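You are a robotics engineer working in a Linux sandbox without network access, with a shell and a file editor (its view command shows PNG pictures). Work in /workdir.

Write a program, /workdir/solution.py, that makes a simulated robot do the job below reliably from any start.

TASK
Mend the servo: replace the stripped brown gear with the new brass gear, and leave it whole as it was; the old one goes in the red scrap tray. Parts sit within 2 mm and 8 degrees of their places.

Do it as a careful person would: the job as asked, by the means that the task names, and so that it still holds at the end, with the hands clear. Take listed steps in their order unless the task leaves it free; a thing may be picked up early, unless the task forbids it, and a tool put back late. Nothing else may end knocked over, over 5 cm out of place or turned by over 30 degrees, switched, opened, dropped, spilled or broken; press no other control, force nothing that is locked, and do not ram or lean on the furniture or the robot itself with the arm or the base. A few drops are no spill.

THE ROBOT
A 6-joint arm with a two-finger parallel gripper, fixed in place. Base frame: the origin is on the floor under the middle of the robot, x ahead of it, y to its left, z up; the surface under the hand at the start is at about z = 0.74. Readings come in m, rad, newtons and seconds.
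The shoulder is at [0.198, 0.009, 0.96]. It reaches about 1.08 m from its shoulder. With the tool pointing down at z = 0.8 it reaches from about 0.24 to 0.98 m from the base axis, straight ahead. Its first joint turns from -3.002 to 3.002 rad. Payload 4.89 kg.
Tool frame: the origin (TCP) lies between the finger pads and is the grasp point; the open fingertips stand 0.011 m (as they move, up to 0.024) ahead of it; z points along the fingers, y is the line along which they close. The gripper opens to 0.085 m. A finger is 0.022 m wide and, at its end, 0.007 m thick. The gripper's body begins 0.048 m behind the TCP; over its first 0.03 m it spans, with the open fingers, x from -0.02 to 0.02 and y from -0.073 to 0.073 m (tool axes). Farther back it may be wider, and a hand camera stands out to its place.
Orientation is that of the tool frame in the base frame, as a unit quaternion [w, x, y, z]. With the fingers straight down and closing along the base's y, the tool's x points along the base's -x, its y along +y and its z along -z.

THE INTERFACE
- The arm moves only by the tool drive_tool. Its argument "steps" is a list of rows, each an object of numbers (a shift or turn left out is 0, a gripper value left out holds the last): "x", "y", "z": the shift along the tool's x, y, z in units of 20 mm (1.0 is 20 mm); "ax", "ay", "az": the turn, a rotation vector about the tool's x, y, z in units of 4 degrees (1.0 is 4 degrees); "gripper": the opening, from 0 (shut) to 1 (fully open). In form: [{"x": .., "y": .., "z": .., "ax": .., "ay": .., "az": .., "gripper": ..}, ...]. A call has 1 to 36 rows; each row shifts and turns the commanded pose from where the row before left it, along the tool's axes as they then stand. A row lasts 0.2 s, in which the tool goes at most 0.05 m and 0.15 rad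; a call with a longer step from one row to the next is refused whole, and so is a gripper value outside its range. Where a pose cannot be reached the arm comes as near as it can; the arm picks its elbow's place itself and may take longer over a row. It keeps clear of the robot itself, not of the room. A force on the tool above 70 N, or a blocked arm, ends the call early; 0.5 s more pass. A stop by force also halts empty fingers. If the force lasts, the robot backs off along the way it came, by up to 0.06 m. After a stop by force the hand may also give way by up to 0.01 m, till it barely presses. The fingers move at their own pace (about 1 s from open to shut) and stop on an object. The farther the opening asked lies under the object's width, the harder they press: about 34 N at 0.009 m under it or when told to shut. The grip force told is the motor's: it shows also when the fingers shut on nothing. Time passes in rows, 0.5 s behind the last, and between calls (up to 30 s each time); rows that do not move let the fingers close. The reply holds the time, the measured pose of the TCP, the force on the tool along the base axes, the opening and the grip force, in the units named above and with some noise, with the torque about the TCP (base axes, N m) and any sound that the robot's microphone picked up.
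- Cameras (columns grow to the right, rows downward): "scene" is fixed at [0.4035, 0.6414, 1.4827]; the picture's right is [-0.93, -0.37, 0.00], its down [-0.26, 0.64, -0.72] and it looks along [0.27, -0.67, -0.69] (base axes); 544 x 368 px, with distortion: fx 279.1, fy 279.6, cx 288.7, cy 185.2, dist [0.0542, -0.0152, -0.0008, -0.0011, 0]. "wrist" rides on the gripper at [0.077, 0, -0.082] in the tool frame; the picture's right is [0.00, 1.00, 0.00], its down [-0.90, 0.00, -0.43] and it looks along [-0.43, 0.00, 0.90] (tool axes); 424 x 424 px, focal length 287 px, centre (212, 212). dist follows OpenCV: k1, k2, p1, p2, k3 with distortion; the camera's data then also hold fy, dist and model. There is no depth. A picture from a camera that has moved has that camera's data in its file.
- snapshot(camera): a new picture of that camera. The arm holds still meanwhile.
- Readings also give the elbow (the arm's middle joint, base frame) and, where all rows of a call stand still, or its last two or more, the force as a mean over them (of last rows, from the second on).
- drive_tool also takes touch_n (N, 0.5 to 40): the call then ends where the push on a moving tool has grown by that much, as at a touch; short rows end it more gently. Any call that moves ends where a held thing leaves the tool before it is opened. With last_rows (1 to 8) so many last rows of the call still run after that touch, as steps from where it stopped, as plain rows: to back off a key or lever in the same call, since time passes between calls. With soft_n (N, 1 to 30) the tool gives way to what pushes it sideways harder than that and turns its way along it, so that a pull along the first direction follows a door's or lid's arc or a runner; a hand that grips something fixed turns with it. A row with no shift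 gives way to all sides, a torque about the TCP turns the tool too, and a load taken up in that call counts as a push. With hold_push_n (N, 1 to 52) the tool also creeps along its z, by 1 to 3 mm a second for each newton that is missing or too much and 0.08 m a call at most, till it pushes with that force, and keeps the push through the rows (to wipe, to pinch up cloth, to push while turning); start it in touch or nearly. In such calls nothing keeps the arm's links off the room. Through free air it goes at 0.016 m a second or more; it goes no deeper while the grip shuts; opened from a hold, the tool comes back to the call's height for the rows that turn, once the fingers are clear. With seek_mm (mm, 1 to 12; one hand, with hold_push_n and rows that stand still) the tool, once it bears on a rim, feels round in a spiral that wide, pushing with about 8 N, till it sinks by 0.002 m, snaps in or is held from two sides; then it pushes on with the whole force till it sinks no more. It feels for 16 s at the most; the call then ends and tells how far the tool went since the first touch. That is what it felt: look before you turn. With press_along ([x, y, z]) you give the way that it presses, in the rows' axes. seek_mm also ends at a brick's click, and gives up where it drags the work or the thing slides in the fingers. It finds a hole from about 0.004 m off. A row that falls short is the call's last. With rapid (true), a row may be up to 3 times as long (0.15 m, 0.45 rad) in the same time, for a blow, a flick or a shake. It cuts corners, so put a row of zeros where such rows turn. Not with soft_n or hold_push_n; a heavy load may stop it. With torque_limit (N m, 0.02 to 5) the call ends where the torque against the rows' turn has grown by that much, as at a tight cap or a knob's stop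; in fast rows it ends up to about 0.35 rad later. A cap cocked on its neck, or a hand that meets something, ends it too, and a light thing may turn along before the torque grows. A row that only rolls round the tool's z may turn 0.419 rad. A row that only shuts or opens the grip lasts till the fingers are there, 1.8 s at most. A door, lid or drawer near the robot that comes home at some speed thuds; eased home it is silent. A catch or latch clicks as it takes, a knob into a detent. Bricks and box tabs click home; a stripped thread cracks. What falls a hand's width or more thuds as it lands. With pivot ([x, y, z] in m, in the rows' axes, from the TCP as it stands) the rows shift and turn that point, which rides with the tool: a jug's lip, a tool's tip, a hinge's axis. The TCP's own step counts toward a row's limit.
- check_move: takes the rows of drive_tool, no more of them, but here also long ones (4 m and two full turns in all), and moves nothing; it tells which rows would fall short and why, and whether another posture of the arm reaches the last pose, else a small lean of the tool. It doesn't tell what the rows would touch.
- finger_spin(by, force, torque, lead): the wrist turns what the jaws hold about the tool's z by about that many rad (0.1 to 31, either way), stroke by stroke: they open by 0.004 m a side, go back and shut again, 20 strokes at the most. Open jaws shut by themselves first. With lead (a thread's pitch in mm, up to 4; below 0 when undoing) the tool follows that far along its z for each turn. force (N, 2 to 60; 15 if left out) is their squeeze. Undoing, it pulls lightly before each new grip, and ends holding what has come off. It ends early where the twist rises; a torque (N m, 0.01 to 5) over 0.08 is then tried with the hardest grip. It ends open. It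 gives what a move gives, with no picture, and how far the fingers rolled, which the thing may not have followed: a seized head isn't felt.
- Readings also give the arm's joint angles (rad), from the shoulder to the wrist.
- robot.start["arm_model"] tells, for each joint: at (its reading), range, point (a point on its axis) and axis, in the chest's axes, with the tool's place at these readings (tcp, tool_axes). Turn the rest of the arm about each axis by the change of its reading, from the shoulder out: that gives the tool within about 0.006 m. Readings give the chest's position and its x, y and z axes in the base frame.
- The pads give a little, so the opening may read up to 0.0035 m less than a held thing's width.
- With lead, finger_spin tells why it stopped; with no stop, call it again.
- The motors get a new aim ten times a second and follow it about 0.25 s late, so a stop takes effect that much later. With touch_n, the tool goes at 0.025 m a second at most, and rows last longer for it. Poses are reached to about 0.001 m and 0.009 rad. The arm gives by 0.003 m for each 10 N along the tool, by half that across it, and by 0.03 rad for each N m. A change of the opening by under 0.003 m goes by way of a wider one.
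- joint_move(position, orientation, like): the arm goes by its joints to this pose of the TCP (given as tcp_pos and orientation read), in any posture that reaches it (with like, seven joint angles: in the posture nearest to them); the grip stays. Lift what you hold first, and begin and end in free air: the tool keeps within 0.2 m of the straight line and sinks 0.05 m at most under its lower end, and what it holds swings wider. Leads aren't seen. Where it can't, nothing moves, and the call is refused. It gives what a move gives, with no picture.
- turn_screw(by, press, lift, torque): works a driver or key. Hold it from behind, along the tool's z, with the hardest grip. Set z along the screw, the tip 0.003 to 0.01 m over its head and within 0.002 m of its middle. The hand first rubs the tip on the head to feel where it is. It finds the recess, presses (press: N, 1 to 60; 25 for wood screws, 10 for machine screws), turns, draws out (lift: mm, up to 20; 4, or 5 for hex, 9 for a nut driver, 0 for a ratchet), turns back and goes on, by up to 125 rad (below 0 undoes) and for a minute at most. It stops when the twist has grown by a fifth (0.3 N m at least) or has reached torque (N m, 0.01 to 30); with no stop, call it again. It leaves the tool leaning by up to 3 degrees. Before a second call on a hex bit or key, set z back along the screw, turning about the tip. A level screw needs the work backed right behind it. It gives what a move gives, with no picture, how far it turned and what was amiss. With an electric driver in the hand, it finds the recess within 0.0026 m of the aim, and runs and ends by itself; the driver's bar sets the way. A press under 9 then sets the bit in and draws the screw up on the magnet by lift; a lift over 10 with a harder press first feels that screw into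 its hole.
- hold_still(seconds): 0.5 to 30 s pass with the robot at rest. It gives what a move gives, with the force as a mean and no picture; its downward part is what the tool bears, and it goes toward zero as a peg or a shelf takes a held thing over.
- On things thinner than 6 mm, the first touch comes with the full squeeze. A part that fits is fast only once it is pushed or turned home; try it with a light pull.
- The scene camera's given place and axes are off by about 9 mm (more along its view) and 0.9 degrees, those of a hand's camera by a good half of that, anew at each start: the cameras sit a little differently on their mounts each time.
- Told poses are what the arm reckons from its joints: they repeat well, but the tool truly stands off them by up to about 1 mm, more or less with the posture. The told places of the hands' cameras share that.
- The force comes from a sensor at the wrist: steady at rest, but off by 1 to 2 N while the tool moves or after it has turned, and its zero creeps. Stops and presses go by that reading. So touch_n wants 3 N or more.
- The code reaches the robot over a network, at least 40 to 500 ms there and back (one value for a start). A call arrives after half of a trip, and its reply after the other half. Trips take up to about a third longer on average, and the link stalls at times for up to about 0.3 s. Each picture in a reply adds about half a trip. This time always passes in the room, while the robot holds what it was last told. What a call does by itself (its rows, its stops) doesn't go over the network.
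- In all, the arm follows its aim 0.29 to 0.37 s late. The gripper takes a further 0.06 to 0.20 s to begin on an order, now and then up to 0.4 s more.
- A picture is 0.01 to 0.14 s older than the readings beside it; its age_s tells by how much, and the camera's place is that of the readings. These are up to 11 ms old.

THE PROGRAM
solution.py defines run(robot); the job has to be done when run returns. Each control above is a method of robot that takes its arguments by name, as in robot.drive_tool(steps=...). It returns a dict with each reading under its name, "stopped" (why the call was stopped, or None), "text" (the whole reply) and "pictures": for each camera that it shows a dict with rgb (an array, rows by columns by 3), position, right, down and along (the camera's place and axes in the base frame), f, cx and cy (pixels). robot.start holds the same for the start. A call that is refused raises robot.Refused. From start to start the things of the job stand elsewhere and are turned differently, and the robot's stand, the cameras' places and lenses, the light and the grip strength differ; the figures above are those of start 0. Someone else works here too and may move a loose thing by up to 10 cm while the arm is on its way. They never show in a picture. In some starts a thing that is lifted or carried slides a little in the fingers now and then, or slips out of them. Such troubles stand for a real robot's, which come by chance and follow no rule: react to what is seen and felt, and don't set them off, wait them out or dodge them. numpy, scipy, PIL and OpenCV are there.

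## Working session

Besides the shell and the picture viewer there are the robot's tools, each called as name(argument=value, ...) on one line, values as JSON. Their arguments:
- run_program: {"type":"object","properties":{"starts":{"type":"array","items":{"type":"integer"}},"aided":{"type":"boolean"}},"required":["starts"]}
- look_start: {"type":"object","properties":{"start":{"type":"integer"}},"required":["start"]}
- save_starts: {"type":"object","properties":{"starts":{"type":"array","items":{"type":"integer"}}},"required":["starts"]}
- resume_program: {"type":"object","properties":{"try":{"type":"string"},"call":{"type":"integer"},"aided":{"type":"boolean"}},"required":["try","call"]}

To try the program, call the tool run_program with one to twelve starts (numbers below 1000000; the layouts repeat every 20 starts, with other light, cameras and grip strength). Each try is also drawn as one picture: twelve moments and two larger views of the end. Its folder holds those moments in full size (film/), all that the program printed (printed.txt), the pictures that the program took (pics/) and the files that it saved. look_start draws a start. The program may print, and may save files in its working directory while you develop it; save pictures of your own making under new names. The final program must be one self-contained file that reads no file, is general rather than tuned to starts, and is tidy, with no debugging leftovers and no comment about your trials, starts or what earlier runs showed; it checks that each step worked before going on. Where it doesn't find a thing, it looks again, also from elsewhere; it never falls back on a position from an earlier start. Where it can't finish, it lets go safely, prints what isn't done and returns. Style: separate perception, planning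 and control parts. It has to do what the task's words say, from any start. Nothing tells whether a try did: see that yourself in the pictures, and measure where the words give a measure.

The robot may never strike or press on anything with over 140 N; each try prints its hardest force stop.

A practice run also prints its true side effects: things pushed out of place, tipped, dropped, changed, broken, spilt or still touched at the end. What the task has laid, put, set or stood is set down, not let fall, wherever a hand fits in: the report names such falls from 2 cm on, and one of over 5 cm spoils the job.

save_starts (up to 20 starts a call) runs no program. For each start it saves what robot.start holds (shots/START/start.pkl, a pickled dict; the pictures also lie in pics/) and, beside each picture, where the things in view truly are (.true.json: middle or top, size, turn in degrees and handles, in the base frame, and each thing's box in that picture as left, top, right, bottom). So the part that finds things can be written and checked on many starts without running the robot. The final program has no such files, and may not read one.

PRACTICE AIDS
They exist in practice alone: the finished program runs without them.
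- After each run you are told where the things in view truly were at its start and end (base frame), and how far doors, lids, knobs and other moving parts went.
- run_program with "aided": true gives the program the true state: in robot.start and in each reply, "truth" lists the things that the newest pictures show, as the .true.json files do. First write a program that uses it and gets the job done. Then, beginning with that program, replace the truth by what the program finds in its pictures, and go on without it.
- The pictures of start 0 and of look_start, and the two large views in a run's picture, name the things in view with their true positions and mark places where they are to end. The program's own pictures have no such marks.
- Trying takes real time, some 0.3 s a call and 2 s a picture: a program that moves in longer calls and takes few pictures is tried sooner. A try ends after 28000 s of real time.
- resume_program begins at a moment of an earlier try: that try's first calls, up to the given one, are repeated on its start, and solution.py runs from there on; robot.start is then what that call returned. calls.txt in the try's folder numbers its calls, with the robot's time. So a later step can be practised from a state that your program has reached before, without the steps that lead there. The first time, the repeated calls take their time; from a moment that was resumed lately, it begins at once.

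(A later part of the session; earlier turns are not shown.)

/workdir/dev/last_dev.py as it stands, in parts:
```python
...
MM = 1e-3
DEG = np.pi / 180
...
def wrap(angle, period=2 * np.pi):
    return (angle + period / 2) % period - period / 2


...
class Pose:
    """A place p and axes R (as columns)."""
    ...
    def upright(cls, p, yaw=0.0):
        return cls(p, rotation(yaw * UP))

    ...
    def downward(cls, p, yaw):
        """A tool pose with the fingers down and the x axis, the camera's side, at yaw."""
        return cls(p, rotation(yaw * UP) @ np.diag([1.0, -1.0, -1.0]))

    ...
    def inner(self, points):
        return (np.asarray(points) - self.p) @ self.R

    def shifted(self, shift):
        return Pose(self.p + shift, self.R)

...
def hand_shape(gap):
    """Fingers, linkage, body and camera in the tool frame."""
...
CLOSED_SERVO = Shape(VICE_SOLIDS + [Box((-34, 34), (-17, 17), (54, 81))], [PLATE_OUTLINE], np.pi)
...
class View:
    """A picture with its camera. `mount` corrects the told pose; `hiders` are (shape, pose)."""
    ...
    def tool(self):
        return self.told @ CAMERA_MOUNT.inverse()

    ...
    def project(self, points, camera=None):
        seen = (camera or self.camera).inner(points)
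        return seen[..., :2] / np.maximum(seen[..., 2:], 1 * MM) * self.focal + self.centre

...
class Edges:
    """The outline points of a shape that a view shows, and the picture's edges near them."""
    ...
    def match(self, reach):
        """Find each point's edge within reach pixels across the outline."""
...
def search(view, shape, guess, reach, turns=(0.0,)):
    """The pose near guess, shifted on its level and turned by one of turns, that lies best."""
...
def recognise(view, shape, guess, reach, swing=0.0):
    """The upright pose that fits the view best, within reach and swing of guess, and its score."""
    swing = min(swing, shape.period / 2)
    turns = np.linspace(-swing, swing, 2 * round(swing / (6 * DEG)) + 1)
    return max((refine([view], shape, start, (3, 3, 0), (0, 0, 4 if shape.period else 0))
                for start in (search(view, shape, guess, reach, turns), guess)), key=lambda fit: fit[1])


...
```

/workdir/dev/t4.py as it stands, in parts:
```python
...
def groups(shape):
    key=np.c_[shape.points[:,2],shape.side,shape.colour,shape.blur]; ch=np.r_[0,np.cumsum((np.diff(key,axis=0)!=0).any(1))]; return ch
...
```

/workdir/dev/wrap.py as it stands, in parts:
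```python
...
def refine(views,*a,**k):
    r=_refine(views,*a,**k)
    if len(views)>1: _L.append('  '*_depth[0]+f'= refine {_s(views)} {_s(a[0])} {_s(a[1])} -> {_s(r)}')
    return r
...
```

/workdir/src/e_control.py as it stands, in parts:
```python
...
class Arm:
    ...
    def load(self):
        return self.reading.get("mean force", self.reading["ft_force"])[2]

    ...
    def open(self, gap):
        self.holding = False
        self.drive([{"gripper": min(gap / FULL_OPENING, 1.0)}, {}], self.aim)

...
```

View /workdir/dev/v.png

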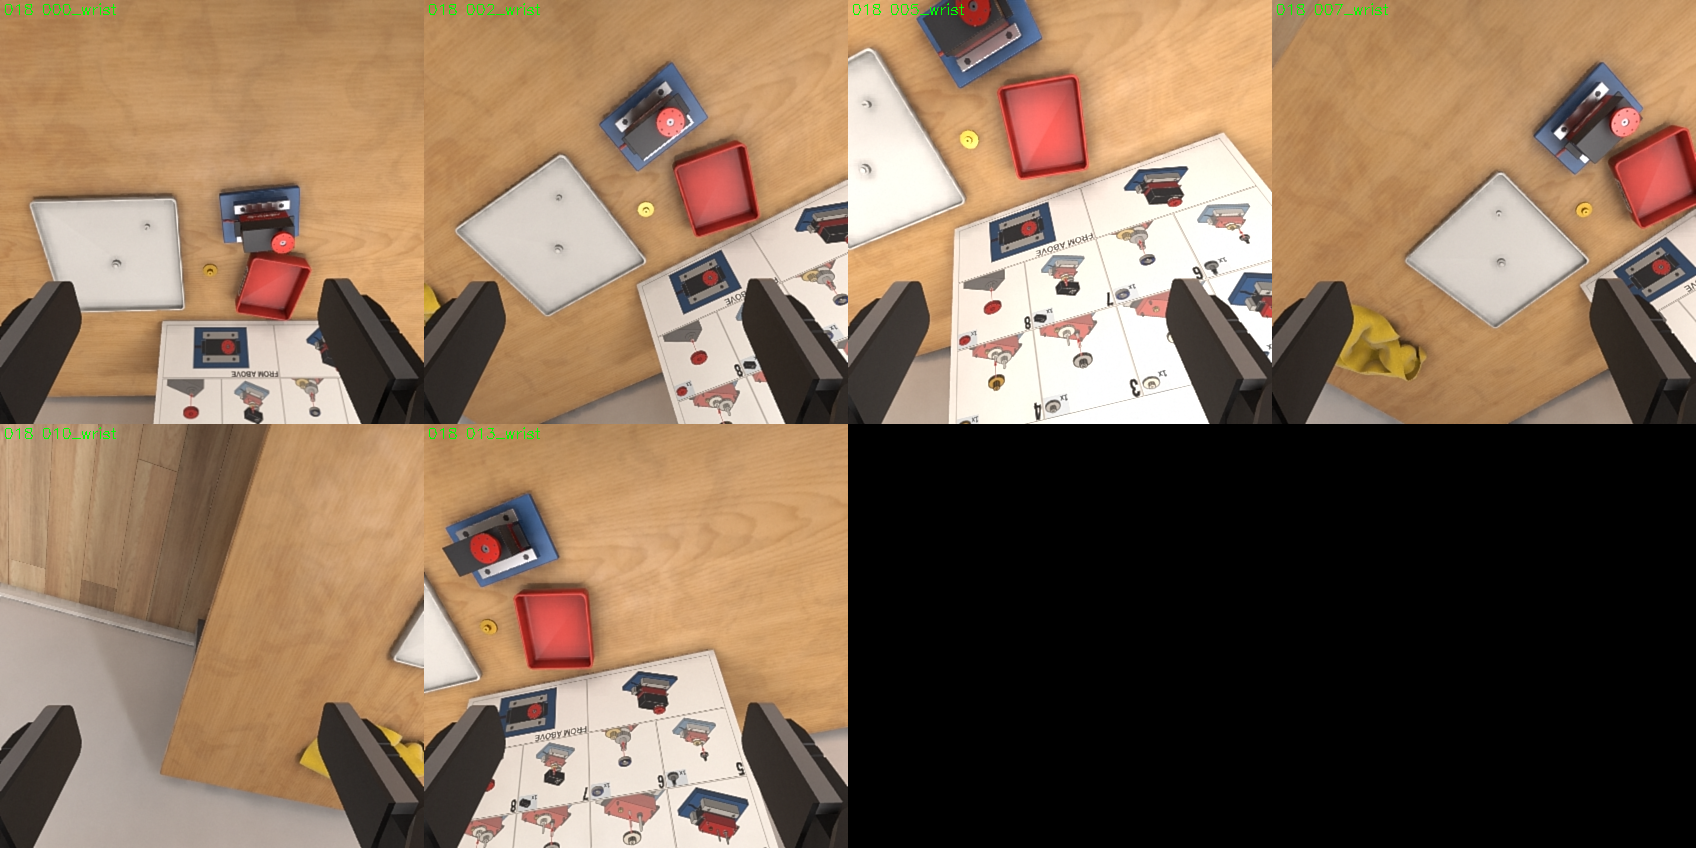

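```bash
cd /workdir && cat > dev/lib.py <<'E'
import glob,pickle,time,re,sys,json
exec(''.join(open(f).read() for f in sorted(glob.glob('/workdir/src/[a-f]_*.py'))))
np.set_printoptions(precision=2,suppress=True,linewidth=170)
def pics(run):
    P=pickle.load(open(f'/workdir/runs/{run}/pics.pkl','rb'))
    for p,f in zip(P,sorted(glob.glob(f'/workdir/runs/{run}/pics/*wrist.png'),key=lambda f:int(f.split('/')[-1].split('_')[0]))[1:]): p['file']=f
    return P
def mk(p,m=None):
    v=View(dict(p,rgb=cv2.imread(p['file'])[...,::-1]),m or Pose(*p['mount'])); v.hiders=[(hand_shape(p['gap']),v.tool)]; return v
def truth(p,n):
    t=[t for t in p['truth'] if n in t['name']][0]; return Pose.upright([*t['centre'][:2],t['foot_top_z'][0]],t['yaw']*DEG)
def poses(line):
    return [Pose.upright(np.array(m[:3],float)*MM,float(m[3])*DEG) for m in re.findall(r'\[(\S+) (\S+) (\S+)\]@(\S+?)/',line)]
def crop(v,point,r=60,sc=3,marks=()):
    c=v.project(np.array(point)); M=np.array([[sc,0,sc*(r-c[0])],[0,sc,sc*(r-c[1])]],float)
    im=cv2.warpAffine(v.rgb[...,::-1].astype(np.uint8),M,(int(2*r*sc),)*2,flags=cv2.INTER_CUBIC)
    for sh,po in marks:
        for q in Edges(v,sh,po).pixels: cv2.circle(im,tuple(np.round(M@[*q,1]).astype(int).tolist()),1,(0,255,0),-1)
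    return im
def mont(ims,c):
    ims=list(ims)
    while len(ims)%c: ims.append(ims[0]*0)
    cv2.imwrite('/workdir/dev/v.png',np.vstack([np.hstack(ims[j:j+c]) for j in range(0,len(ims),c)]))
E
cat > dev/stats.py <<'E'
exec(open('/workdir/dev/lib.py').read())
from collections import defaultdict as dd
S=dd(list)
for f in sorted(g for a in sys.argv[1:] for g in glob.glob(f'/workdir/runs/{a}*/log.txt')):
    L=open(f).read().split('\n'); run=f.split('/')[-2]; stack=[]
    for i,l in enumerate(L):
        t=l.strip()
        if t.startswith('> '): stack.append(t[2:].split('(')[0]); 
        if t[:2] in('= ','! ') and stack and t[2:].startswith(stack[-1]+'('): stack.pop()
        m=re.match(r'> (fit|take_off|scrap)\((.*)\)',t)
        if m: step,part=m.groups()
        if re.match(r'[\d.]+ n',t): tool=poses(t)[0]; F=np.array(re.search(r'F\[(.*?)\]',t)[1].split(),float); gap=float(re.search(r' g([\d.-]+)',t)[1])
        sc=re.search(r', ([\d.]+)\)$',t); sc=sc and float(sc[1]); top=stack[-1] if stack else ''
        if t.startswith('= recognise') and top=='sight_seat':
            a,b=poses(t); S['inhand '+part].append([*((b.p-a.p)@Pose.downward([0,0,0],tool.yaw).R)[:2]/MM,wrap(b.yaw-a.yaw)/DEG,sc,gap]); ih=S['inhand '+part][-1]
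        if t.startswith('= recognise') and top=='check_servo':
            a,b=poses(t); servo=b; S[f'servo {step} {part}'].append([*a.inner(b.p)[:2]/MM,wrap(b.yaw-a.yaw)/DEG,sc])
        if t.startswith('= trim'): aim=tool.shifted(-np.array(re.findall(r'\[(.*?)\]',t)[1].split(),float)*MM); S['trim'].append([int(t.split()[-1])])
        if t.startswith('= grip'): S[f'gripforce {step} {part}'].append([*(F@Pose.downward([0,0,0],tool.yaw).R),gap])
        if t.startswith('= press') and top=='insert' and 'None' not in t:
            z=[float(x) for x in re.findall(r'[\d.]+',t)]; S['deflect '+part].append([*((tool.p-aim.p)@Pose.downward([0,0,0],tool.yaw).R)[:2]/MM,(z[2]-z[0])/MM-3]); S['pairs '+part].append([ih[0],S['deflect '+part][-1][0]])
        if t.startswith('= refine') and 'measure' in stack:
            b=poses(t)[-1]
            if 'sits_right' in stack: S['sits '+part].append([*servo.inner(b.p)/MM,sc])
            else: S['loose '+part].append([((b.p[2]-servo.p[2])/MM+2)%4-2,sc])
for k,v in sorted(S.items()):
    v=np.array(v)
    if k.startswith('pairs'): print(k,' '.join(f'{a:.1f}/{b:.1f}' for a,b in sorted(v.tolist()))); continue
    med=np.median(v,0); print(f'{k:30s} n{len(v)} med',med,'mad',1.48*np.median(abs(v-med),0),'min',v.min(0),'max',v.max(0))
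E
python dev/stats.py 014 018; python - <<'E'
exec(open('/workdir/dev/lib.py').read())
P=pics('018_start15')
for p in P[:3]:
    v=mk(p); q,s=recognise(v,CLOSED_SERVO,truth(p,'vice'),.03); q,s2=refine([v],CLOSED_SERVO,q,(18,18,15),(0,0,4)); print(s,s2,q.p/MM)
E
```

```text
deflect brass gear             n13 med [-0.03  0.07 -0.2 ] mad [0.38 0.18 0.74] min [-0.32 -0.54 -1.  ] max [0.82 0.31 1.3 ]
deflect cover                  n14 med [-0.06 -0.21 -0.2 ] mad [0.33 0.3  0.15] min [-0.42 -0.63 -0.9 ] max [0.71 0.35 3.7 ]
deflect output gear            n13 med [-0.06 -0.12  0.4 ] mad [0.29 0.37 0.59] min [-0.41 -0.7  -0.7 ] max [0.61 0.49 1.7 ]
deflect wheel                  n12 med [ 0.1  -0.22 -0.05] mad [0.2  0.17 0.37] min [-0.54 -0.46 -0.5 ] max [0.45 0.32 0.7 ]
gripforce fit brass gear       n13 med [ 0.01 -0.03 -0.5   8.  ] mad [0.23 0.29 0.44 0.15] min [-0.44 -0.72 -1.    7.6 ] max [0.38 0.23 0.3  8.5 ]
gripforce fit cover            n16 med [-0.02  0.13 -0.25 34.  ] mad [0.39 0.46 0.59 0.  ] min [-0.91 -0.44 -1.9  33.9 ] max [ 0.88  0.73  0.9  34.1 ]
gripforce fit output gear      n15 med [ 0.01 -0.04 -0.3   9.6 ] mad [0.55 0.39 0.3  0.  ] min [-1.07 -0.53 -2.7   9.5 ] max [0.98 0.89 0.1  9.7 ]
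gripforce fit wheel            n14 med [ 0.01  0.2  -0.2  28.8 ] mad [0.13 0.23 0.3  0.  ] min [-0.53 -0.2  -0.5  28.7 ] max [ 0.5   0.51  0.6  28.9 ]
gripforce scrap brown gear     n13 med [-0.2  -0.17 -0.2   8.4 ] mad [0.43 0.41 0.15 0.  ] min [-0.6  -0.78 -0.6   8.4 ] max [0.79 0.93 0.8  8.5 ]
gripforce take_off cover       n13 med [ 0.02 -0.28 -0.1  34.  ] mad [0.49 1.39 0.44 0.  ] min [-0.93 -2.02 -0.7  33.9 ] max [ 0.48  2.15  0.4  34.1 ]
gripforce take_off output gear n13 med [ 0.06  0.13 -0.3   9.6 ] mad [0.19 0.46 0.44 0.  ] min [-0.37 -0.62 -0.9   9.5 ] max [ 0.5   0.98  0.3  10.  ]
gripforce take_off wheel       n13 med [-0.18 -0.21 -0.2  28.8 ] mad [0.42 1.04 0.44 0.  ] min [-0.54 -2.02 -0.9  28.7 ] max [ 0.4   2.08  0.5  28.9 ]
inhand brass gear              n13 med [ 0.01 -0.08  0.    0.91  8.  ] mad [0.41 0.25 0.   0.03 0.59] min [-0.48 -0.29  0.    0.78  7.6 ] max [0.85 0.23 0.   0.94 8.5 ]
inhand cover                   n17 med [-0.04 -0.01  0.    0.73 34.  ] mad [0.18 0.21 0.15 0.04 0.  ] min [-0.9  -0.24 -0.3   0.57 33.9 ] max [ 0.48  0.26  0.2   0.78 34.1 ]
inhand output gear             n14 med [-0.03 -0.09  0.    0.96  9.6 ] mad [0.37 0.18 0.   0.02 0.  ] min [-1.03 -0.27  0.    0.94  9.5 ] max [0.61 0.2  0.   0.98 9.7 ]
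inhand wheel                   n14 med [-0.18 -0.05  0.    0.98 28.8 ] mad [0.19 0.12 0.3  0.   0.  ] min [-2.69 -0.17 -0.3   0.82 28.7 ] max [ 0.22  0.23  0.4   0.99 28.9 ]
loose brass gear               n13 med [-0.15  0.9 ] mad [0.41 0.04] min [-0.87  0.83] max [1.03 0.94]
loose brown gear               n13 med [-0.47  0.95] mad [0.21 0.01] min [-0.99  0.9 ] max [1.01 0.97]
loose cover                    n17 med [-0.38  0.9 ] mad [0.4  0.02] min [-1.81  0.1 ] max [0.14 0.94]
loose output gear              n15 med [-0.15  0.79] mad [0.68 0.11] min [-1.15  0.67] max [0.78 0.9 ]
loose wheel                    n15 med [-0.5   0.92] mad [0.46 0.06] min [-1.06  0.63] max [0.3  0.98]
pairs brass gear -0.5/-0.3 -0.4/-0.3 -0.4/-0.1 -0.3/-0.1 -0.1/-0.1 -0.1/-0.0 0.0/-0.3 0.1/0.1 0.2/-0.0 0.3/0.5 0.3/0.8 0.6/0.6 0.8/0.4
pairs cover -0.4/-0.4 -0.4/-0.2 -0.3/0.1 -0.2/0.1 -0.1/-0.0 -0.1/-0.3 -0.0/0.7 -0.0/-0.3 -0.0/0.5 0.0/-0.1 0.1/0.2 0.1/-0.3 0.3/-0.3 0.5/0.5
pairs output gear -0.6/-0.3 -0.4/-0.1 -0.4/-0.4 -0.2/0.1 -0.2/-0.1 -0.0/-0.2 -0.0/0.1 0.0/0.6 0.0/-0.1 0.2/-0.3 0.2/0.3 0.3/0.4 0.6/0.6
pairs wheel -0.6/0.1 -0.4/-0.4 -0.2/-0.5 -0.2/-0.1 -0.2/0.2 -0.2/0.1 -0.2/0.2 -0.1/0.0 -0.1/0.1 -0.0/0.4 0.1/0.2 0.2/0.4
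servo fit brass gear           n13 med [ 0.08 -0.05  0.    0.98] mad [0.16 0.14 0.   0.01] min [-0.22 -0.33 -0.1   0.94] max [0.46 0.19 0.1  0.99]
servo fit cover                n17 med [-0.14 -0.01  0.    0.97] mad [0.12 0.07 0.   0.01] min [-0.48 -0.48 -0.1   0.95] max [0.28 0.23 0.1  0.99]
servo fit output gear          n14 med [0.03 0.03 0.   0.99] mad [0.11 0.05 0.   0.  ] min [-0.12 -0.26 -0.1   0.97] max [0.38 0.24 0.   0.99]
servo fit wheel                n14 med [0.   0.03 0.   0.99] mad [0.23 0.09 0.15 0.  ] min [-0.24 -0.16 -0.1   0.98] max [0.38 0.43 0.1  1.  ]
servo scrap brown gear         n13 med [0.03 0.09 0.   0.98] mad [0.21 0.1  0.   0.01] min [-0.47 -0.2  -0.1   0.97] max [0.49 0.23 0.1  0.99]
servo take_off cover           n13 med [ 0.19 -0.15  0.    0.98] mad [0.07 0.21 0.   0.01] min [-0.06 -0.38 -0.1   0.96] max [0.32 0.4  0.1  0.99]
servo take_off output gear     n13 med [-0.05  0.02  0.    0.98] mad [0.16 0.12 0.   0.  ] min [-0.27 -0.3  -0.1   0.96] max [0.35 0.29 0.2  0.99]
servo take_off wheel           n13 med [-0.21  0.13  0.    0.98] mad [0.18 0.17 0.   0.01] min [-0.4  -0.31 -0.1   0.97] max [0.26 0.39 0.1  0.99]
sits brass gear                n13 med [ 0.94  0.13 62.18  0.7 ] mad [0.53 0.29 1.21 0.07] min [-0.14 -0.53 61.33  0.48] max [ 1.52  0.59 63.81  0.76]
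sits cover                     n13 med [-0.05 -0.07 53.99  0.86] mad [0.24 0.07 0.19 0.05] min [-0.59 -0.27 53.56  0.78] max [ 0.13  0.49 54.59  0.92]
sits output gear               n13 med [-16.01  -0.08  67.41   0.88] mad [0.24 0.14 0.22 0.03] min [-16.41  -0.24  67.19   0.73] max [-15.59   0.32  68.03   0.91]
sits wheel                     n12 med [-16.14  -0.08  83.92   0.97] mad [0.15 0.17 0.24 0.01] min [-16.46  -0.36  83.29   0.93] max [-15.69   0.35  84.15   0.98]
trim                           n162 med [2.] mad [1.48] min [0] max [6]
0.5339916317199601 0.965466949073002 [ 516.21 -299.47  754.71]
0.681938788019868 0.9653868336511943 [ 517.59 -301.46  757.11]
0.6127569791446724 0.9468234015693505 [ 514.68 -297.19  753.46]
```

```bash
cd /workdir && ls && cat dev/build.sh && cat src/a_geometry.py src/b_things.py src/c_perception.py
```

```text
dev
pics
runs
shots
solution.py
src
start0
#!/bin/bash
cd /workdir; cat src/[a-f]_*.py > solution.py; [ "$1" = dev ] && cat dev/wrap.py >> solution.py; [ -n "$2" ] && cat $2 >> solution.py; python -c "import solution" ; rm -rf __pycache__; wc -l solution.py
"""Mend the servo: swap its stripped gear for the new brass one and close it up again.

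Wheel, cover and output gear (with the bearing left on it) are laid on the table, the worn
gear goes into the scrap tray, and the new gear and the other parts are fitted in reverse order.

Sections: geometry, the things of the job, perception, planning, control, the job.
Lengths are in metres, except in the descriptions of shapes, which are in millimetres.
"""
from dataclasses import dataclass
from functools import cached_property

import cv2
import numpy as np
from scipy.optimize import least_squares
from scipy.spatial.transform import Rotation

# ======================================================================================
# Geometry
# ======================================================================================

MM = 1e-3
DEG = np.pi / 180
UP = np.array([0.0, 0.0, 1.0])


def rotation(vector):
    return Rotation.from_rotvec(vector).as_matrix()


def rotation_vector(matrix):
    return Rotation.from_matrix(matrix).as_rotvec()


def wrap(angle, period=2 * np.pi):
    return (angle + period / 2) % period - period / 2


def heading(angle):
    """Level unit vector(s) at the given angle(s) from the x axis."""
    return np.stack([np.cos(angle), np.sin(angle), np.zeros_like(angle)], -1)


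def level_distance(a, b):
    return np.linalg.norm(np.asarray(a)[..., :2] - np.asarray(b)[..., :2], axis=-1)


class Pose:
    """A place p and axes R (as columns)."""

    def __init__(self, p=(0, 0, 0), R=np.eye(3)):
        self.p, self.R = np.array(p, float), np.array(R, float)

    @classmethod
    def upright(cls, p, yaw=0.0):
        return cls(p, rotation(yaw * UP))

    @classmethod
    def downward(cls, p, yaw):
        """A tool pose with the fingers down and the x axis, the camera's side, at yaw."""
        return cls(p, rotation(yaw * UP) @ np.diag([1.0, -1.0, -1.0]))

    def __matmul__(self, other):
        return Pose(self.outer(other.p), self.R @ other.R)

    def inverse(self):
        return Pose(-self.p @ self.R, self.R.T)

    def outer(self, points):
        return np.asarray(points) @ self.R.T + self.p

    def inner(self, points):
        return (np.asarray(points) - self.p) @ self.R

    def shifted(self, shift):
        return Pose(self.p + shift, self.R)

    def at_height(self, z):
        return Pose([self.p[0], self.p[1], z], self.R)

    def turned(self, vector, about=None):
        about = self.p if about is None else about
        turn = rotation(vector)
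        return Pose(about + turn @ (self.p - about), turn @ self.R)

    @property
    def yaw(self):
        return np.arctan2(self.R[1, 0], self.R[0, 0])

    @property
    def tilt(self):
        return np.arccos(np.clip(self.R[2, 2], -1, 1))


class Box:
    def __init__(self, x, y, z):
        self.low, self.high = np.sort(np.array([x, y, z], float)).T * MM

    def distance(self, points):
        """How far points lie outside, negative within."""
        return np.maximum(self.low - points, points - self.high).max(-1)

    def points(self, spacing=6 * MM):
        axes = [np.linspace(a, b, int((b - a) / spacing) + 2) for a, b in zip(self.low, self.high)]
        return np.stack(np.meshgrid(*axes), -1).reshape(-1, 3)


class Cylinder:
    def __init__(self, radius, z):
        self.radius, self.z = radius * MM, np.array(z) * MM

    def distance(self, points):
        radial = np.hypot(points[..., 0], points[..., 1]) - self.radius
        return np.maximum(radial, np.maximum(self.z[0] - points[..., 2], points[..., 2] - self.z[1]))

    def points(self):
        rim = self.radius * heading(np.arange(0, 360, 15) * DEG)
        return np.concatenate([rim + z * UP for z in self.z])


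# Which colour mix is stronger inside an outline than outside it; ANY takes any contrast.
ANY, DARK, RED, BLUE = (0, 0, 0), (-0.5, -0.5, 0), (0.7, -1, 0), (-0.8, 0, 0.8)
NOT_RED, NOT_BLUE = (-1, 0.4, 0), (0.8, 0, -0.8)
# An outline shows always, or only where the wall that it bounds faces to or from the camera.
ALWAYS, NEAR_SIDE, FAR_SIDE = 0, 1, -1


@dataclass
class Outline:
    """Points on an edge, with their outward directions and how sharp it is in pixels."""
    points: np.ndarray
    outward: np.ndarray
    colour: tuple
    side: int = ALWAYS
    blur: float = 0.5
    share: float = 1.0


def circles(radius, z, colour, centres=((0, 0, 0),), **style):
    outward = heading(np.linspace(0, 2 * np.pi, int(8 + 3 * radius) // 2 * 2, endpoint=False))
    points = np.concatenate([centre + radius * outward + z * UP for centre in centres])
    return Outline(points * MM, np.tile(outward, (len(centres), 1)), colour, **style)


def rectangle(length, width, z, colour, **style):
    points, outward = [], []
    for quarter, (reach, span) in enumerate([(length, width), (width, length)] * 2):
        out, along = heading(quarter * np.pi / 2), heading((quarter + 1) * np.pi / 2)
        for step in np.linspace(-0.44, 0.44, 20):
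            points.append(out * reach / 2 + along * span * step + z * UP)
            outward.append(out)
    return Outline(np.array(points) * MM, np.array(outward), colour, **style)


class Shape:
    """A thing's solids and the outlines by which it is seen. Its origin is amid its foot."""

    def __init__(self, solids, outlines=(), period=0.0):
        self.solids, self.period = solids, period
        if outlines:
            counts = [len(o.points) for o in outlines]
            self.points = np.concatenate([o.points for o in outlines])
            self.outward = np.concatenate([o.outward for o in outlines])
            self.colour = np.repeat([o.colour for o in outlines], counts, 0).astype(np.float32)
            self.side = np.repeat([o.side for o in outlines], counts)
            self.blur = np.repeat([o.blur for o in outlines], counts)
            self.share = np.repeat([o.share / n for o, n in zip(outlines, counts)], counts)
            self.radius = np.hypot(*self.points.T[:2]).max()
            self.middle = self.points[:, 2].mean() * UP

    def distance(self, points):
        return np.min([solid.distance(points) for solid in self.solids], 0)

    def body(self):
        return np.concatenate([solid.points() for solid in self.solids])


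# ======================================================================================
# The things of the job
# ======================================================================================

NOMINAL_TABLE_Z = 0.74
FULL_OPENING = 0.085
CAMERA_MOUNT = Pose([0.077, 0, -0.0815], rotation([0, -25.5 * DEG, 0]) @ rotation(90 * DEG * UP))


def fingertip_reach(gap):
    """How far the fingertips stand ahead of the TCP at an opening."""
    return np.interp(gap / MM, [0, 10, 22, 34, 45, 60, 85], [24.2, 24.5, 24.3, 23.5, 22, 19.1, 10.9]) * MM


def hand_shape(gap):
    """Fingers, linkage, body and camera in the tool frame."""
    half, tip = gap / 2 / MM, fingertip_reach(gap) / MM
    solids = [Box((-40, 40), (-45, 45), (-140, -78)), Box((-20, 20), (-73, 73), (-78, -48))]
    for side in (-1, 1):
        solids += [Box((-11.5, 11.5), (side * half, side * (half + 8)), (tip - 18, tip)),
                   Box((-12, 12), (side * half, side * (half + 17)), (tip - 38, tip - 18)),
                   Box((-20, 20), (side * (half - 2), side * (0.6 * half + 48)), (-48, tip - 38))]
    return Shape(solids)


CAMERA_BODY = Box((40, 105), (-35, 35), (-125, -68))

PLATE_OUTLINE = rectangle(119.9, 83.9, 11.6, BLUE)
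VICE_SOLIDS = [Box((-59, 59), (-41, 41), (0, 11.5)), Box((-41, 41), (-31, 31), (0, 30)),
               Box((-43, 43), (-15, 15), (0, 51)), Box((-33, 33), (-16, 16), (0, 52.5)),
               Box((-29, 14), (-12, 12), (54, 62))]
OUTPUT_X, MIDDLE_X = -16.0, 0.9

OPEN_SERVO = Shape(VICE_SOLIDS + [Box((-29, 14), (-12, 12), (54, 67)), Box((-19, 3), (-3, 3), (54, 78))],
                   [PLATE_OUTLINE, rectangle(67.5, 33.5, 53.1, RED, side=FAR_SIDE)], 2 * np.pi)
CLOSED_SERVO = Shape(VICE_SOLIDS + [Box((-34, 34), (-17, 17), (54, 81))], [PLATE_OUTLINE], np.pi)
SCRAP_TRAY = Shape([Box((-58, 58), (y, y + 2), (0, 29)) for y in (-48, 46)]
                   + [Box((x, x + 2), (-48, 48), (0, 29)) for x in (-58, 56)],
                   [rectangle(120, 100, 30, RED, side=FAR_SIDE, blur=1.5),
                    rectangle(118, 98, 0, RED, side=NEAR_SIDE, blur=2)], np.pi)
TRAY_FLOOR, WHEEL_HEIGHT = 4 * MM, 10 * MM

WHEEL = Shape([Cylinder(14, (4.5, 8.8)), Cylinder(7, (0, 4.5))],
              [circles(0.9, 10, NOT_RED, 11.5 * heading(np.arange(8) * 45 * DEG), share=2),
               circles(15, 9.1, RED, side=FAR_SIDE, blur=1), circles(14.5, 3.4, RED, side=NEAR_SIDE, blur=2)],
              45 * DEG)
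COVER = Shape([Box((-33.5, 33.5), (-16.5, 16.5), (0, 27))],
              [rectangle(67.7, 33.7, 27.5, ANY, side=FAR_SIDE), rectangle(68.4, 34.4, 1, ANY, side=NEAR_SIDE),
               circles(5, 29, ANY, [(OUTPUT_X, 0, 0)], blur=1, share=0.5)], 2 * np.pi)
OUTPUT_GEAR = Shape([Cylinder(11, (0, 5.2)), Cylinder(9, (6, 10.2)), Cylinder(5, (11, 16)), Cylinder(4, (16, 23.6))],
                    [circles(1.0, 23.9, DARK, blur=0.3), circles(8.25, 10.6, BLUE), circles(6.3, 10.4, NOT_BLUE, share=0.5),
                     circles(12.3, 5.4, ANY, side=FAR_SIDE, blur=2), circles(12.3, 0, ANY, side=NEAR_SIDE, blur=2)])
GEAR = Shape([Cylinder(11, (0, 2.8)), Cylinder(4.5, (2.8, 11.6))],
             [circles(1.45, 11.9, DARK, blur=0.3, share=0.7),
              circles(12.3, 3, ANY, side=FAR_SIDE, blur=1.5), circles(12.3, 0.2, ANY, side=NEAR_SIDE, blur=1.5)])


def blueness(r, g, b):
    return np.log(b / np.maximum(r, g)).clip(0)


def redness(r, g, b):
    return np.log(r / (g + 0.7 * b)).clip(0)


def yellowness(r, g, b):
    return 3 * (2 * g - r - b) / (r + g + b)


def darkness(r, g, b):
    return -np.log(r + 0.5 * g)


def greyness(r, g, b):
    return np.log(b) - 1.4 * np.log(r)


@dataclass(eq=False)
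class Thing:
    name: str
    shape: Shape
    tint: callable          # the colour measure by which it stands out from what is around it


@dataclass(eq=False)
class Part(Thing):
    seat: tuple             # where its foot belongs on the servo (mm)
    tips: tuple             # where the fingertips go, from its foot (mm)
    width: float            # between the fingers there
    entry: float            # how high over its seat it first meets the servo
    clear: float            # how high over its seat it is free to move sideways
    snaps: bool = False
    grip_turn: float = 0.0


SERVO = Thing("servo", CLOSED_SERVO, blueness)
TRAY = Thing("scrap tray", SCRAP_TRAY, redness)
RED_WHEEL = Part("wheel", WHEEL, redness, (OUTPUT_X, 0, 84), (0, 0, 1.3), 29 * MM, 7 * MM, 7 * MM, True, 15 * DEG)
BLACK_COVER = Part("cover", COVER, darkness, (0, 0, 54), (0, 0, 5), 34 * MM, 13 * MM, 37 * MM, True)
GREY_GEAR = Part("output gear", OUTPUT_GEAR, greyness, (OUTPUT_X, 0, 67), (0, 0, 12), 9.6 * MM, 11 * MM, 11 * MM)
BROWN_GEAR = Part("brown gear", GEAR, darkness, (MIDDLE_X, 0, 62), (2, 0, 5), 8.4 * MM, 16 * MM, 16 * MM)
BRASS_GEAR = Part("brass gear", GEAR, yellowness, (MIDDLE_X, 0, 62), (2, 0, 5), 8.4 * MM, 16 * MM, 16 * MM)


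# ======================================================================================
# Perception
# ======================================================================================

FULL_CONTRAST = 0.08    # colour slope per pixel, as a share of the brightness, of a clear edge
WIDEST_SEARCH = 60      # pixels
GOOD_FIT = 0.65         # the score from which a shape counts as seen


class View:
    """A picture with its camera. `mount` corrects the told pose; `hiders` are (shape, pose)."""

    def __init__(self, picture, mount=Pose(), hiders=()):
        self.rgb = np.asarray(picture["rgb"], np.float32)
        self.smooth = cv2.GaussianBlur(self.rgb, (0, 0), 0.7)
        axes = np.array([picture["right"], picture["down"], picture["along"]]).T
        self.told = Pose(picture["position"], rotation(rotation_vector(axes)))
        self.camera = self.told @ mount
        self.focal = np.array([picture["f"], picture.get("fy", picture["f"])])
        self.centre = np.array([picture["cx"], picture["cy"]]) - 0.5
        self.hiders = list(hiders)
        if picture.get("dist") is not None:
            matrix = np.diag([*self.focal, 1.0])
            matrix[:2, 2] = self.centre
            self.smooth = cv2.undistort(self.smooth, matrix, np.asarray(picture["dist"], float))

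    @property
    def tool(self):
        return self.told @ CAMERA_MOUNT.inverse()

    @cached_property
    def slopes(self):
        """Each colour's change per column and row, as a share of the brightness there."""
        soft = cv2.GaussianBlur(self.smooth, (0, 0), 0.6)
        brightness = cv2.blur(soft.mean(2), (7, 7)) + 25
        slopes = np.array(np.gradient(soft, axis=(1, 0))) / brightness[..., None]
        return np.pad(slopes, [(0, 0), (WIDEST_SEARCH,) * 2, (WIDEST_SEARCH,) * 2, (0, 0)])

    def project(self, points, camera=None):
        seen = (camera or self.camera).inner(points)
        return seen[..., :2] / np.maximum(seen[..., 2:], 1 * MM) * self.focal + self.centre

    def rays(self, pixels):
        flat = (np.asarray(pixels, float) - self.centre) / self.focal
        return np.concatenate([flat, np.ones_like(flat[..., :1])], -1) @ self.camera.R.T

    def on_level(self, pixels, z):
        rays = self.rays(pixels)
        return self.camera.p + rays * (z - self.camera.p[2]) / np.minimum(rays[..., 2:], -1e-3)

    def frames(self, pixels, margin=3):
        size = np.array(self.rgb.shape[1::-1])
        return ((pixels >= margin) & (pixels <= size - 1 - margin)).all(-1)

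    def colours(self, pixels):
        grid = pixels.astype(np.float32)
        return cv2.remap(self.smooth, grid[..., 0], grid[..., 1], cv2.INTER_CUBIC,
                         borderMode=cv2.BORDER_REPLICATE)

    def hidden(self, points, more=()):
        """Which points have a solid between them and the camera."""
        rays = self.camera.p - points
        path = points[:, None] + rays[:, None] * np.linspace(0.01, 0.8, 80)[:, None]
        hidden = np.zeros(len(points), bool)
        for hiders, margin in ((self.hiders, 0.8 * MM), (more, 0)):
            for shape, pose in hiders:
                hidden |= shape.distance(pose.inner(path)).min(1) < margin
        return hidden

    def silhouette(self, things):
        mask = np.zeros(self.rgb.shape[:2], np.uint8)
        for shape, pose in things:
            for solid in shape.solids:
                points = pose.outer(solid.points())
                points = points[self.camera.inner(points)[:, 2] > 0.02]
                if len(points) > 2:
                    hull = cv2.convexHull(np.round(self.project(points) * 8).astype(np.int32))
                    cv2.fillConvexPoly(mask, hull, 1, shift=3)
        return mask


class Edges:
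    """The outline points of a shape that a view shows, and the picture's edges near them."""

    def __init__(self, view, shape, pose):
        points, outward = pose.outer(shape.points), shape.outward @ pose.R.T
        facing = np.sign(((view.camera.p - points) * outward).sum(1))
        expected = (shape.side * facing >= 0)
        shown = expected & view.frames(view.project(points)) & ~view.hidden(points, [(shape, pose)])
        self.view, self.shape, self.shown = view, shape, shown
        self.points, self.share, self.colour = shape.points[shown], shape.share[shown], shape.colour[shown]
        self.coverage = self.share.sum() / shape.share[expected].sum()
        self.place(pose)

    def place(self, pose):
        outward = self.shape.outward[self.shown] * 0.1 * MM
        self.pixels = self.view.project(pose.outer(self.points))
        along = self.view.project(pose.outer(self.points + np.cross(UP, outward))) - self.pixels
        away = self.view.project(pose.outer(self.points + outward)) - self.pixels
        normals = along[:, ::-1] * [1, -1] / np.linalg.norm(along, axis=1, keepdims=True)
        self.normals = normals * np.sign((normals * away).sum(1, keepdims=True))

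    def best_shift(self, reach):
        """The score and the shift, within reach pixels, at which the outlines lie best."""
        span = 2 * reach + 1
        scores = np.zeros((span, span), np.float32)
        corners = np.round(self.pixels).astype(int) + WIDEST_SEARCH - reach
        for (column, row), (du, dv), colour, share in zip(corners, self.normals.tolist(), self.colour, self.share):
            across, down = self.view.slopes[:, row:row + span, column:column + span]
            inward = cv2.addWeighted(across, -du, down, -dv, 0)
            if colour.any():
                contrast = cv2.transform(inward, colour[None]).clip(0)
            else:
                contrast = 0.6 * np.sqrt(cv2.transform(inward * inward, np.ones((1, 3))))
            scores += float(share) * contrast / (contrast + FULL_CONTRAST)
        _, score, _, place = cv2.minMaxLoc(scores)
        return score / self.share.sum(), np.array(place) - reach

    def match(self, reach):
        """Find each point's edge within reach pixels across the outline."""
        steps = np.arange(-reach - 1, reach + 1.01, 0.5)
        profile = self.view.colours(self.pixels[:, None] + self.normals[:, None] * steps[:, None])
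        brightness = profile.mean((1, 2))[:, None] + 25
        inward, colour = profile[:, :-2] - profile[:, 2:], self.colour[:, None]
        contrast = np.where(colour.any(-1), (inward * colour).sum(-1), 0.6 * np.linalg.norm(inward, axis=-1))
        contrast /= brightness
        nearness = np.exp(-0.5 * (steps[2:-2] / reach) ** 2)
        peak = (contrast[:, 1:-1] * nearness).argmax(1) + 1
        before, top, after = (contrast[np.arange(len(peak)), peak + k] for k in (-1, 0, 1))
        between = 0.5 * (after - before) / np.maximum(2 * top - before - after, 1e-6)
        self.offsets = steps[peak + 1] + 0.5 * between.clip(-1, 1)
        self.targets = self.pixels + self.normals * self.offsets[:, None]
        self.strength = (top / FULL_CONTRAST).clip(0, 1)

    def misfit(self, pose, camera=None):
        across = ((self.view.project(pose.outer(self.points), camera) - self.targets) * self.normals).sum(1)
        return across * self.strength / self.shape.blur[self.shown]

    def score(self):
        """The share of the shown outlines that lie on clear edges."""
        near = np.exp(-0.5 * (self.offsets / (0.7 + 0.5 * self.shape.blur[self.shown])) ** 2)
        return float(self.share @ (self.strength * near) / self.share.sum())


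def search(view, shape, guess, reach, turns=(0.0,)):
    """The pose near guess, shifted on its level and turned by one of turns, that lies best."""
    middle = guess.outer(shape.middle)
    pixels = min(int(reach * view.focal[0] / np.linalg.norm(middle - view.camera.p)) + 1, WIDEST_SEARCH)
    best_score, best = 0, guess
    for turn in turns:
        pose = guess.turned(turn * UP)
        edges = Edges(view, shape, pose)
        if edges.coverage < 0.25:
            continue
        score, shift = edges.best_shift(pixels)
        if score > best_score:
            best_score, best = score, pose.shifted(view.on_level(view.project(middle) + shift, middle[2]) - middle)
    return best


def refine(views, shape, guess, shift, turn, frame=None):
    """Fit a shape's pose to the edges in views; returns the pose and a score from 0 to 1.

    shift (mm) and turn (degrees) tell how far it may be off guess, along and about the axes of frame.
    """
    frame = frame or Pose(guess.p)
    spread = np.concatenate([np.array(shift) * MM, np.array(turn) * DEG])

    def posed(x):
        return guess.turned(frame.R @ (x * spread)[3:], frame.p).shifted(frame.R @ (x * spread)[:3])

    def misfit(x):
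        pose = posed(x)
        errors = np.concatenate([e.misfit(pose) for e in edges])
        return np.concatenate([0.5 * errors / (1 + errors ** 2 / 4) ** 0.4, x])

    edges = [e for e in (Edges(view, shape, guess) for view in views) if e.coverage >= 0.25]
    if not edges:
        return guess, 0.0
    x = np.zeros(6)
    for reach in (3, 2, 2, 2):
        for e in edges:
            e.match(reach)
        x = least_squares(misfit, x, method="lm", max_nfev=60).x
        for e in edges:
            e.place(posed(x))
    for e in edges:
        e.match(2)
    return posed(x), min(e.score() for e in edges)


def calibrate(views, things):
    """Find how the hand camera truly sits, from views of upright things, given as (shape, pose).

    Returns the mount's correction, the things' poses and each view's score for each thing.
    """
    def unpack(x):
        poses = [pose.shifted([dx, dy, 0]).turned(turn * UP)
                 for (_, pose), (dx, dy, turn) in zip(things, x[6:].reshape(-1, 3))]
        return Pose(x[:3], rotation(x[3:6])), poses

    def misfit(x):
        mount, poses = unpack(x)
        errors = [e.misfit(poses[k], e.view.told @ mount) for k, e in matches]
        return np.concatenate(errors + [x[:3] / (10 * MM), x[3:6] / DEG])

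    x = np.zeros(6 + 3 * len(things))
    for reach in (14 * MM, 3 * MM):
        mount, poses = unpack(x)
        matches, scores = [], np.zeros((len(views), len(things)))
        for n, view in enumerate(views):
            view.camera = view.told @ mount
            for k, (shape, _) in enumerate(things):
                pose = search(view, shape, poses[k], reach)
                pose, scores[n, k] = refine([view], shape, pose, (8, 8, 8), (0.5, 0.5, 4))
                if scores[n, k] > 0.5:
                    matches.append((k, Edges(view, shape, pose)))
                    matches[-1][1].match(2)
        x = least_squares(misfit, x, x_scale=MM, loss="soft_l1").x
    return *unpack(x), scores


def patches(view, thing, z, count):
    """Places on the level z where something of a thing's size and tint stands out the most."""
    size = thing.shape.radius * view.focal[0] / (1.15 * (view.camera.p[2] - z))
    tint = thing.tint(*cv2.split(view.smooth.clip(0) + 15))
    tint = (tint - np.median(tint)).clip(0)
    shown = 1 - cv2.dilate(view.silhouette(view.hiders), np.ones((5, 5))).astype(np.float32)
    near, wide = (cv2.GaussianBlur(tint * shown, (0, 0), sigma) / (cv2.GaussianBlur(shown, (0, 0), sigma) + 1e-4)
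                  for sigma in (0.5 * size, 1.3 * size))
    contrast = (near - wide) * shown
    window = np.ones((2 * int(size) + 1,) * 2)
    rows, columns = np.nonzero((contrast == cv2.dilate(contrast, window)) & (contrast > 0.005))
    best = np.argsort(-contrast[rows, columns])[:count]
    return view.on_level(np.c_[columns, rows][best], z + thing.shape.middle[2]) - thing.shape.middle


def recognise(view, shape, guess, reach, swing=0.0):
    """The upright pose that fits the view best, within reach and swing of guess, and its score."""
    swing = min(swing, shape.period / 2)
    turns = np.linspace(-swing, swing, 2 * round(swing / (6 * DEG)) + 1)
    return max((refine([view], shape, start, (3, 3, 0), (0, 0, 4 if shape.period else 0))
                for start in (search(view, shape, guess, reach, turns), guess)), key=lambda fit: fit[1])


def crossing(views, poses, shape):
    """Where a shape truly stands that the views show at poses of a guessed height."""
    across = []
    for view, pose in zip(views, poses):
        ray = pose.outer(shape.middle) - view.camera.p
        across.append(np.eye(3) - np.outer(ray, ray) / (ray @ ray))
    return np.linalg.solve(sum(across), sum(a @ view.camera.p for a, view in zip(across, views))) - shape.middle


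def sightings(view, thing, z):
    """Poses at which the view seems to show a thing standing at the level z, the likeliest first."""
    fits = [recognise(view, thing.shape, Pose.upright(place), 0.8 * thing.shape.radius, np.pi)
            for place in patches(view, thing, z, 4)]
    return [pose for pose, score in sorted(fits, key=lambda fit: -fit[1]) if score > GOOD_FIT]


def bare_table(view, centre, reach=0.3, cell=2.5 * MM):
    """Places on the table around centre, and how far the table is seen to be bare around each."""
    steps = np.arange(-reach, reach, cell)
    places = centre + np.stack(np.meshgrid(steps, steps, [0.0]), -1)[:, :, 0]
    pixels = view.project(places)
    logs = np.log(cv2.blur(view.colours(pixels), (3, 3)).clip(0) + 15)
    shown = view.frames(pixels)
    logs -= np.median(logs[shown & (level_distance(places, centre) < reach / 2)], 0)
    bare = shown & (np.ptp(logs, axis=-1) < 0.2) & (np.abs(logs.mean(-1)) < 0.7)
    room = cv2.distanceTransform(np.pad(bare, 1).astype(np.uint8), cv2.DIST_L2, 5)[1:-1, 1:-1] * cell
    return places[::4, ::4].reshape(-1, 3), room[::4, ::4].ravel()
```

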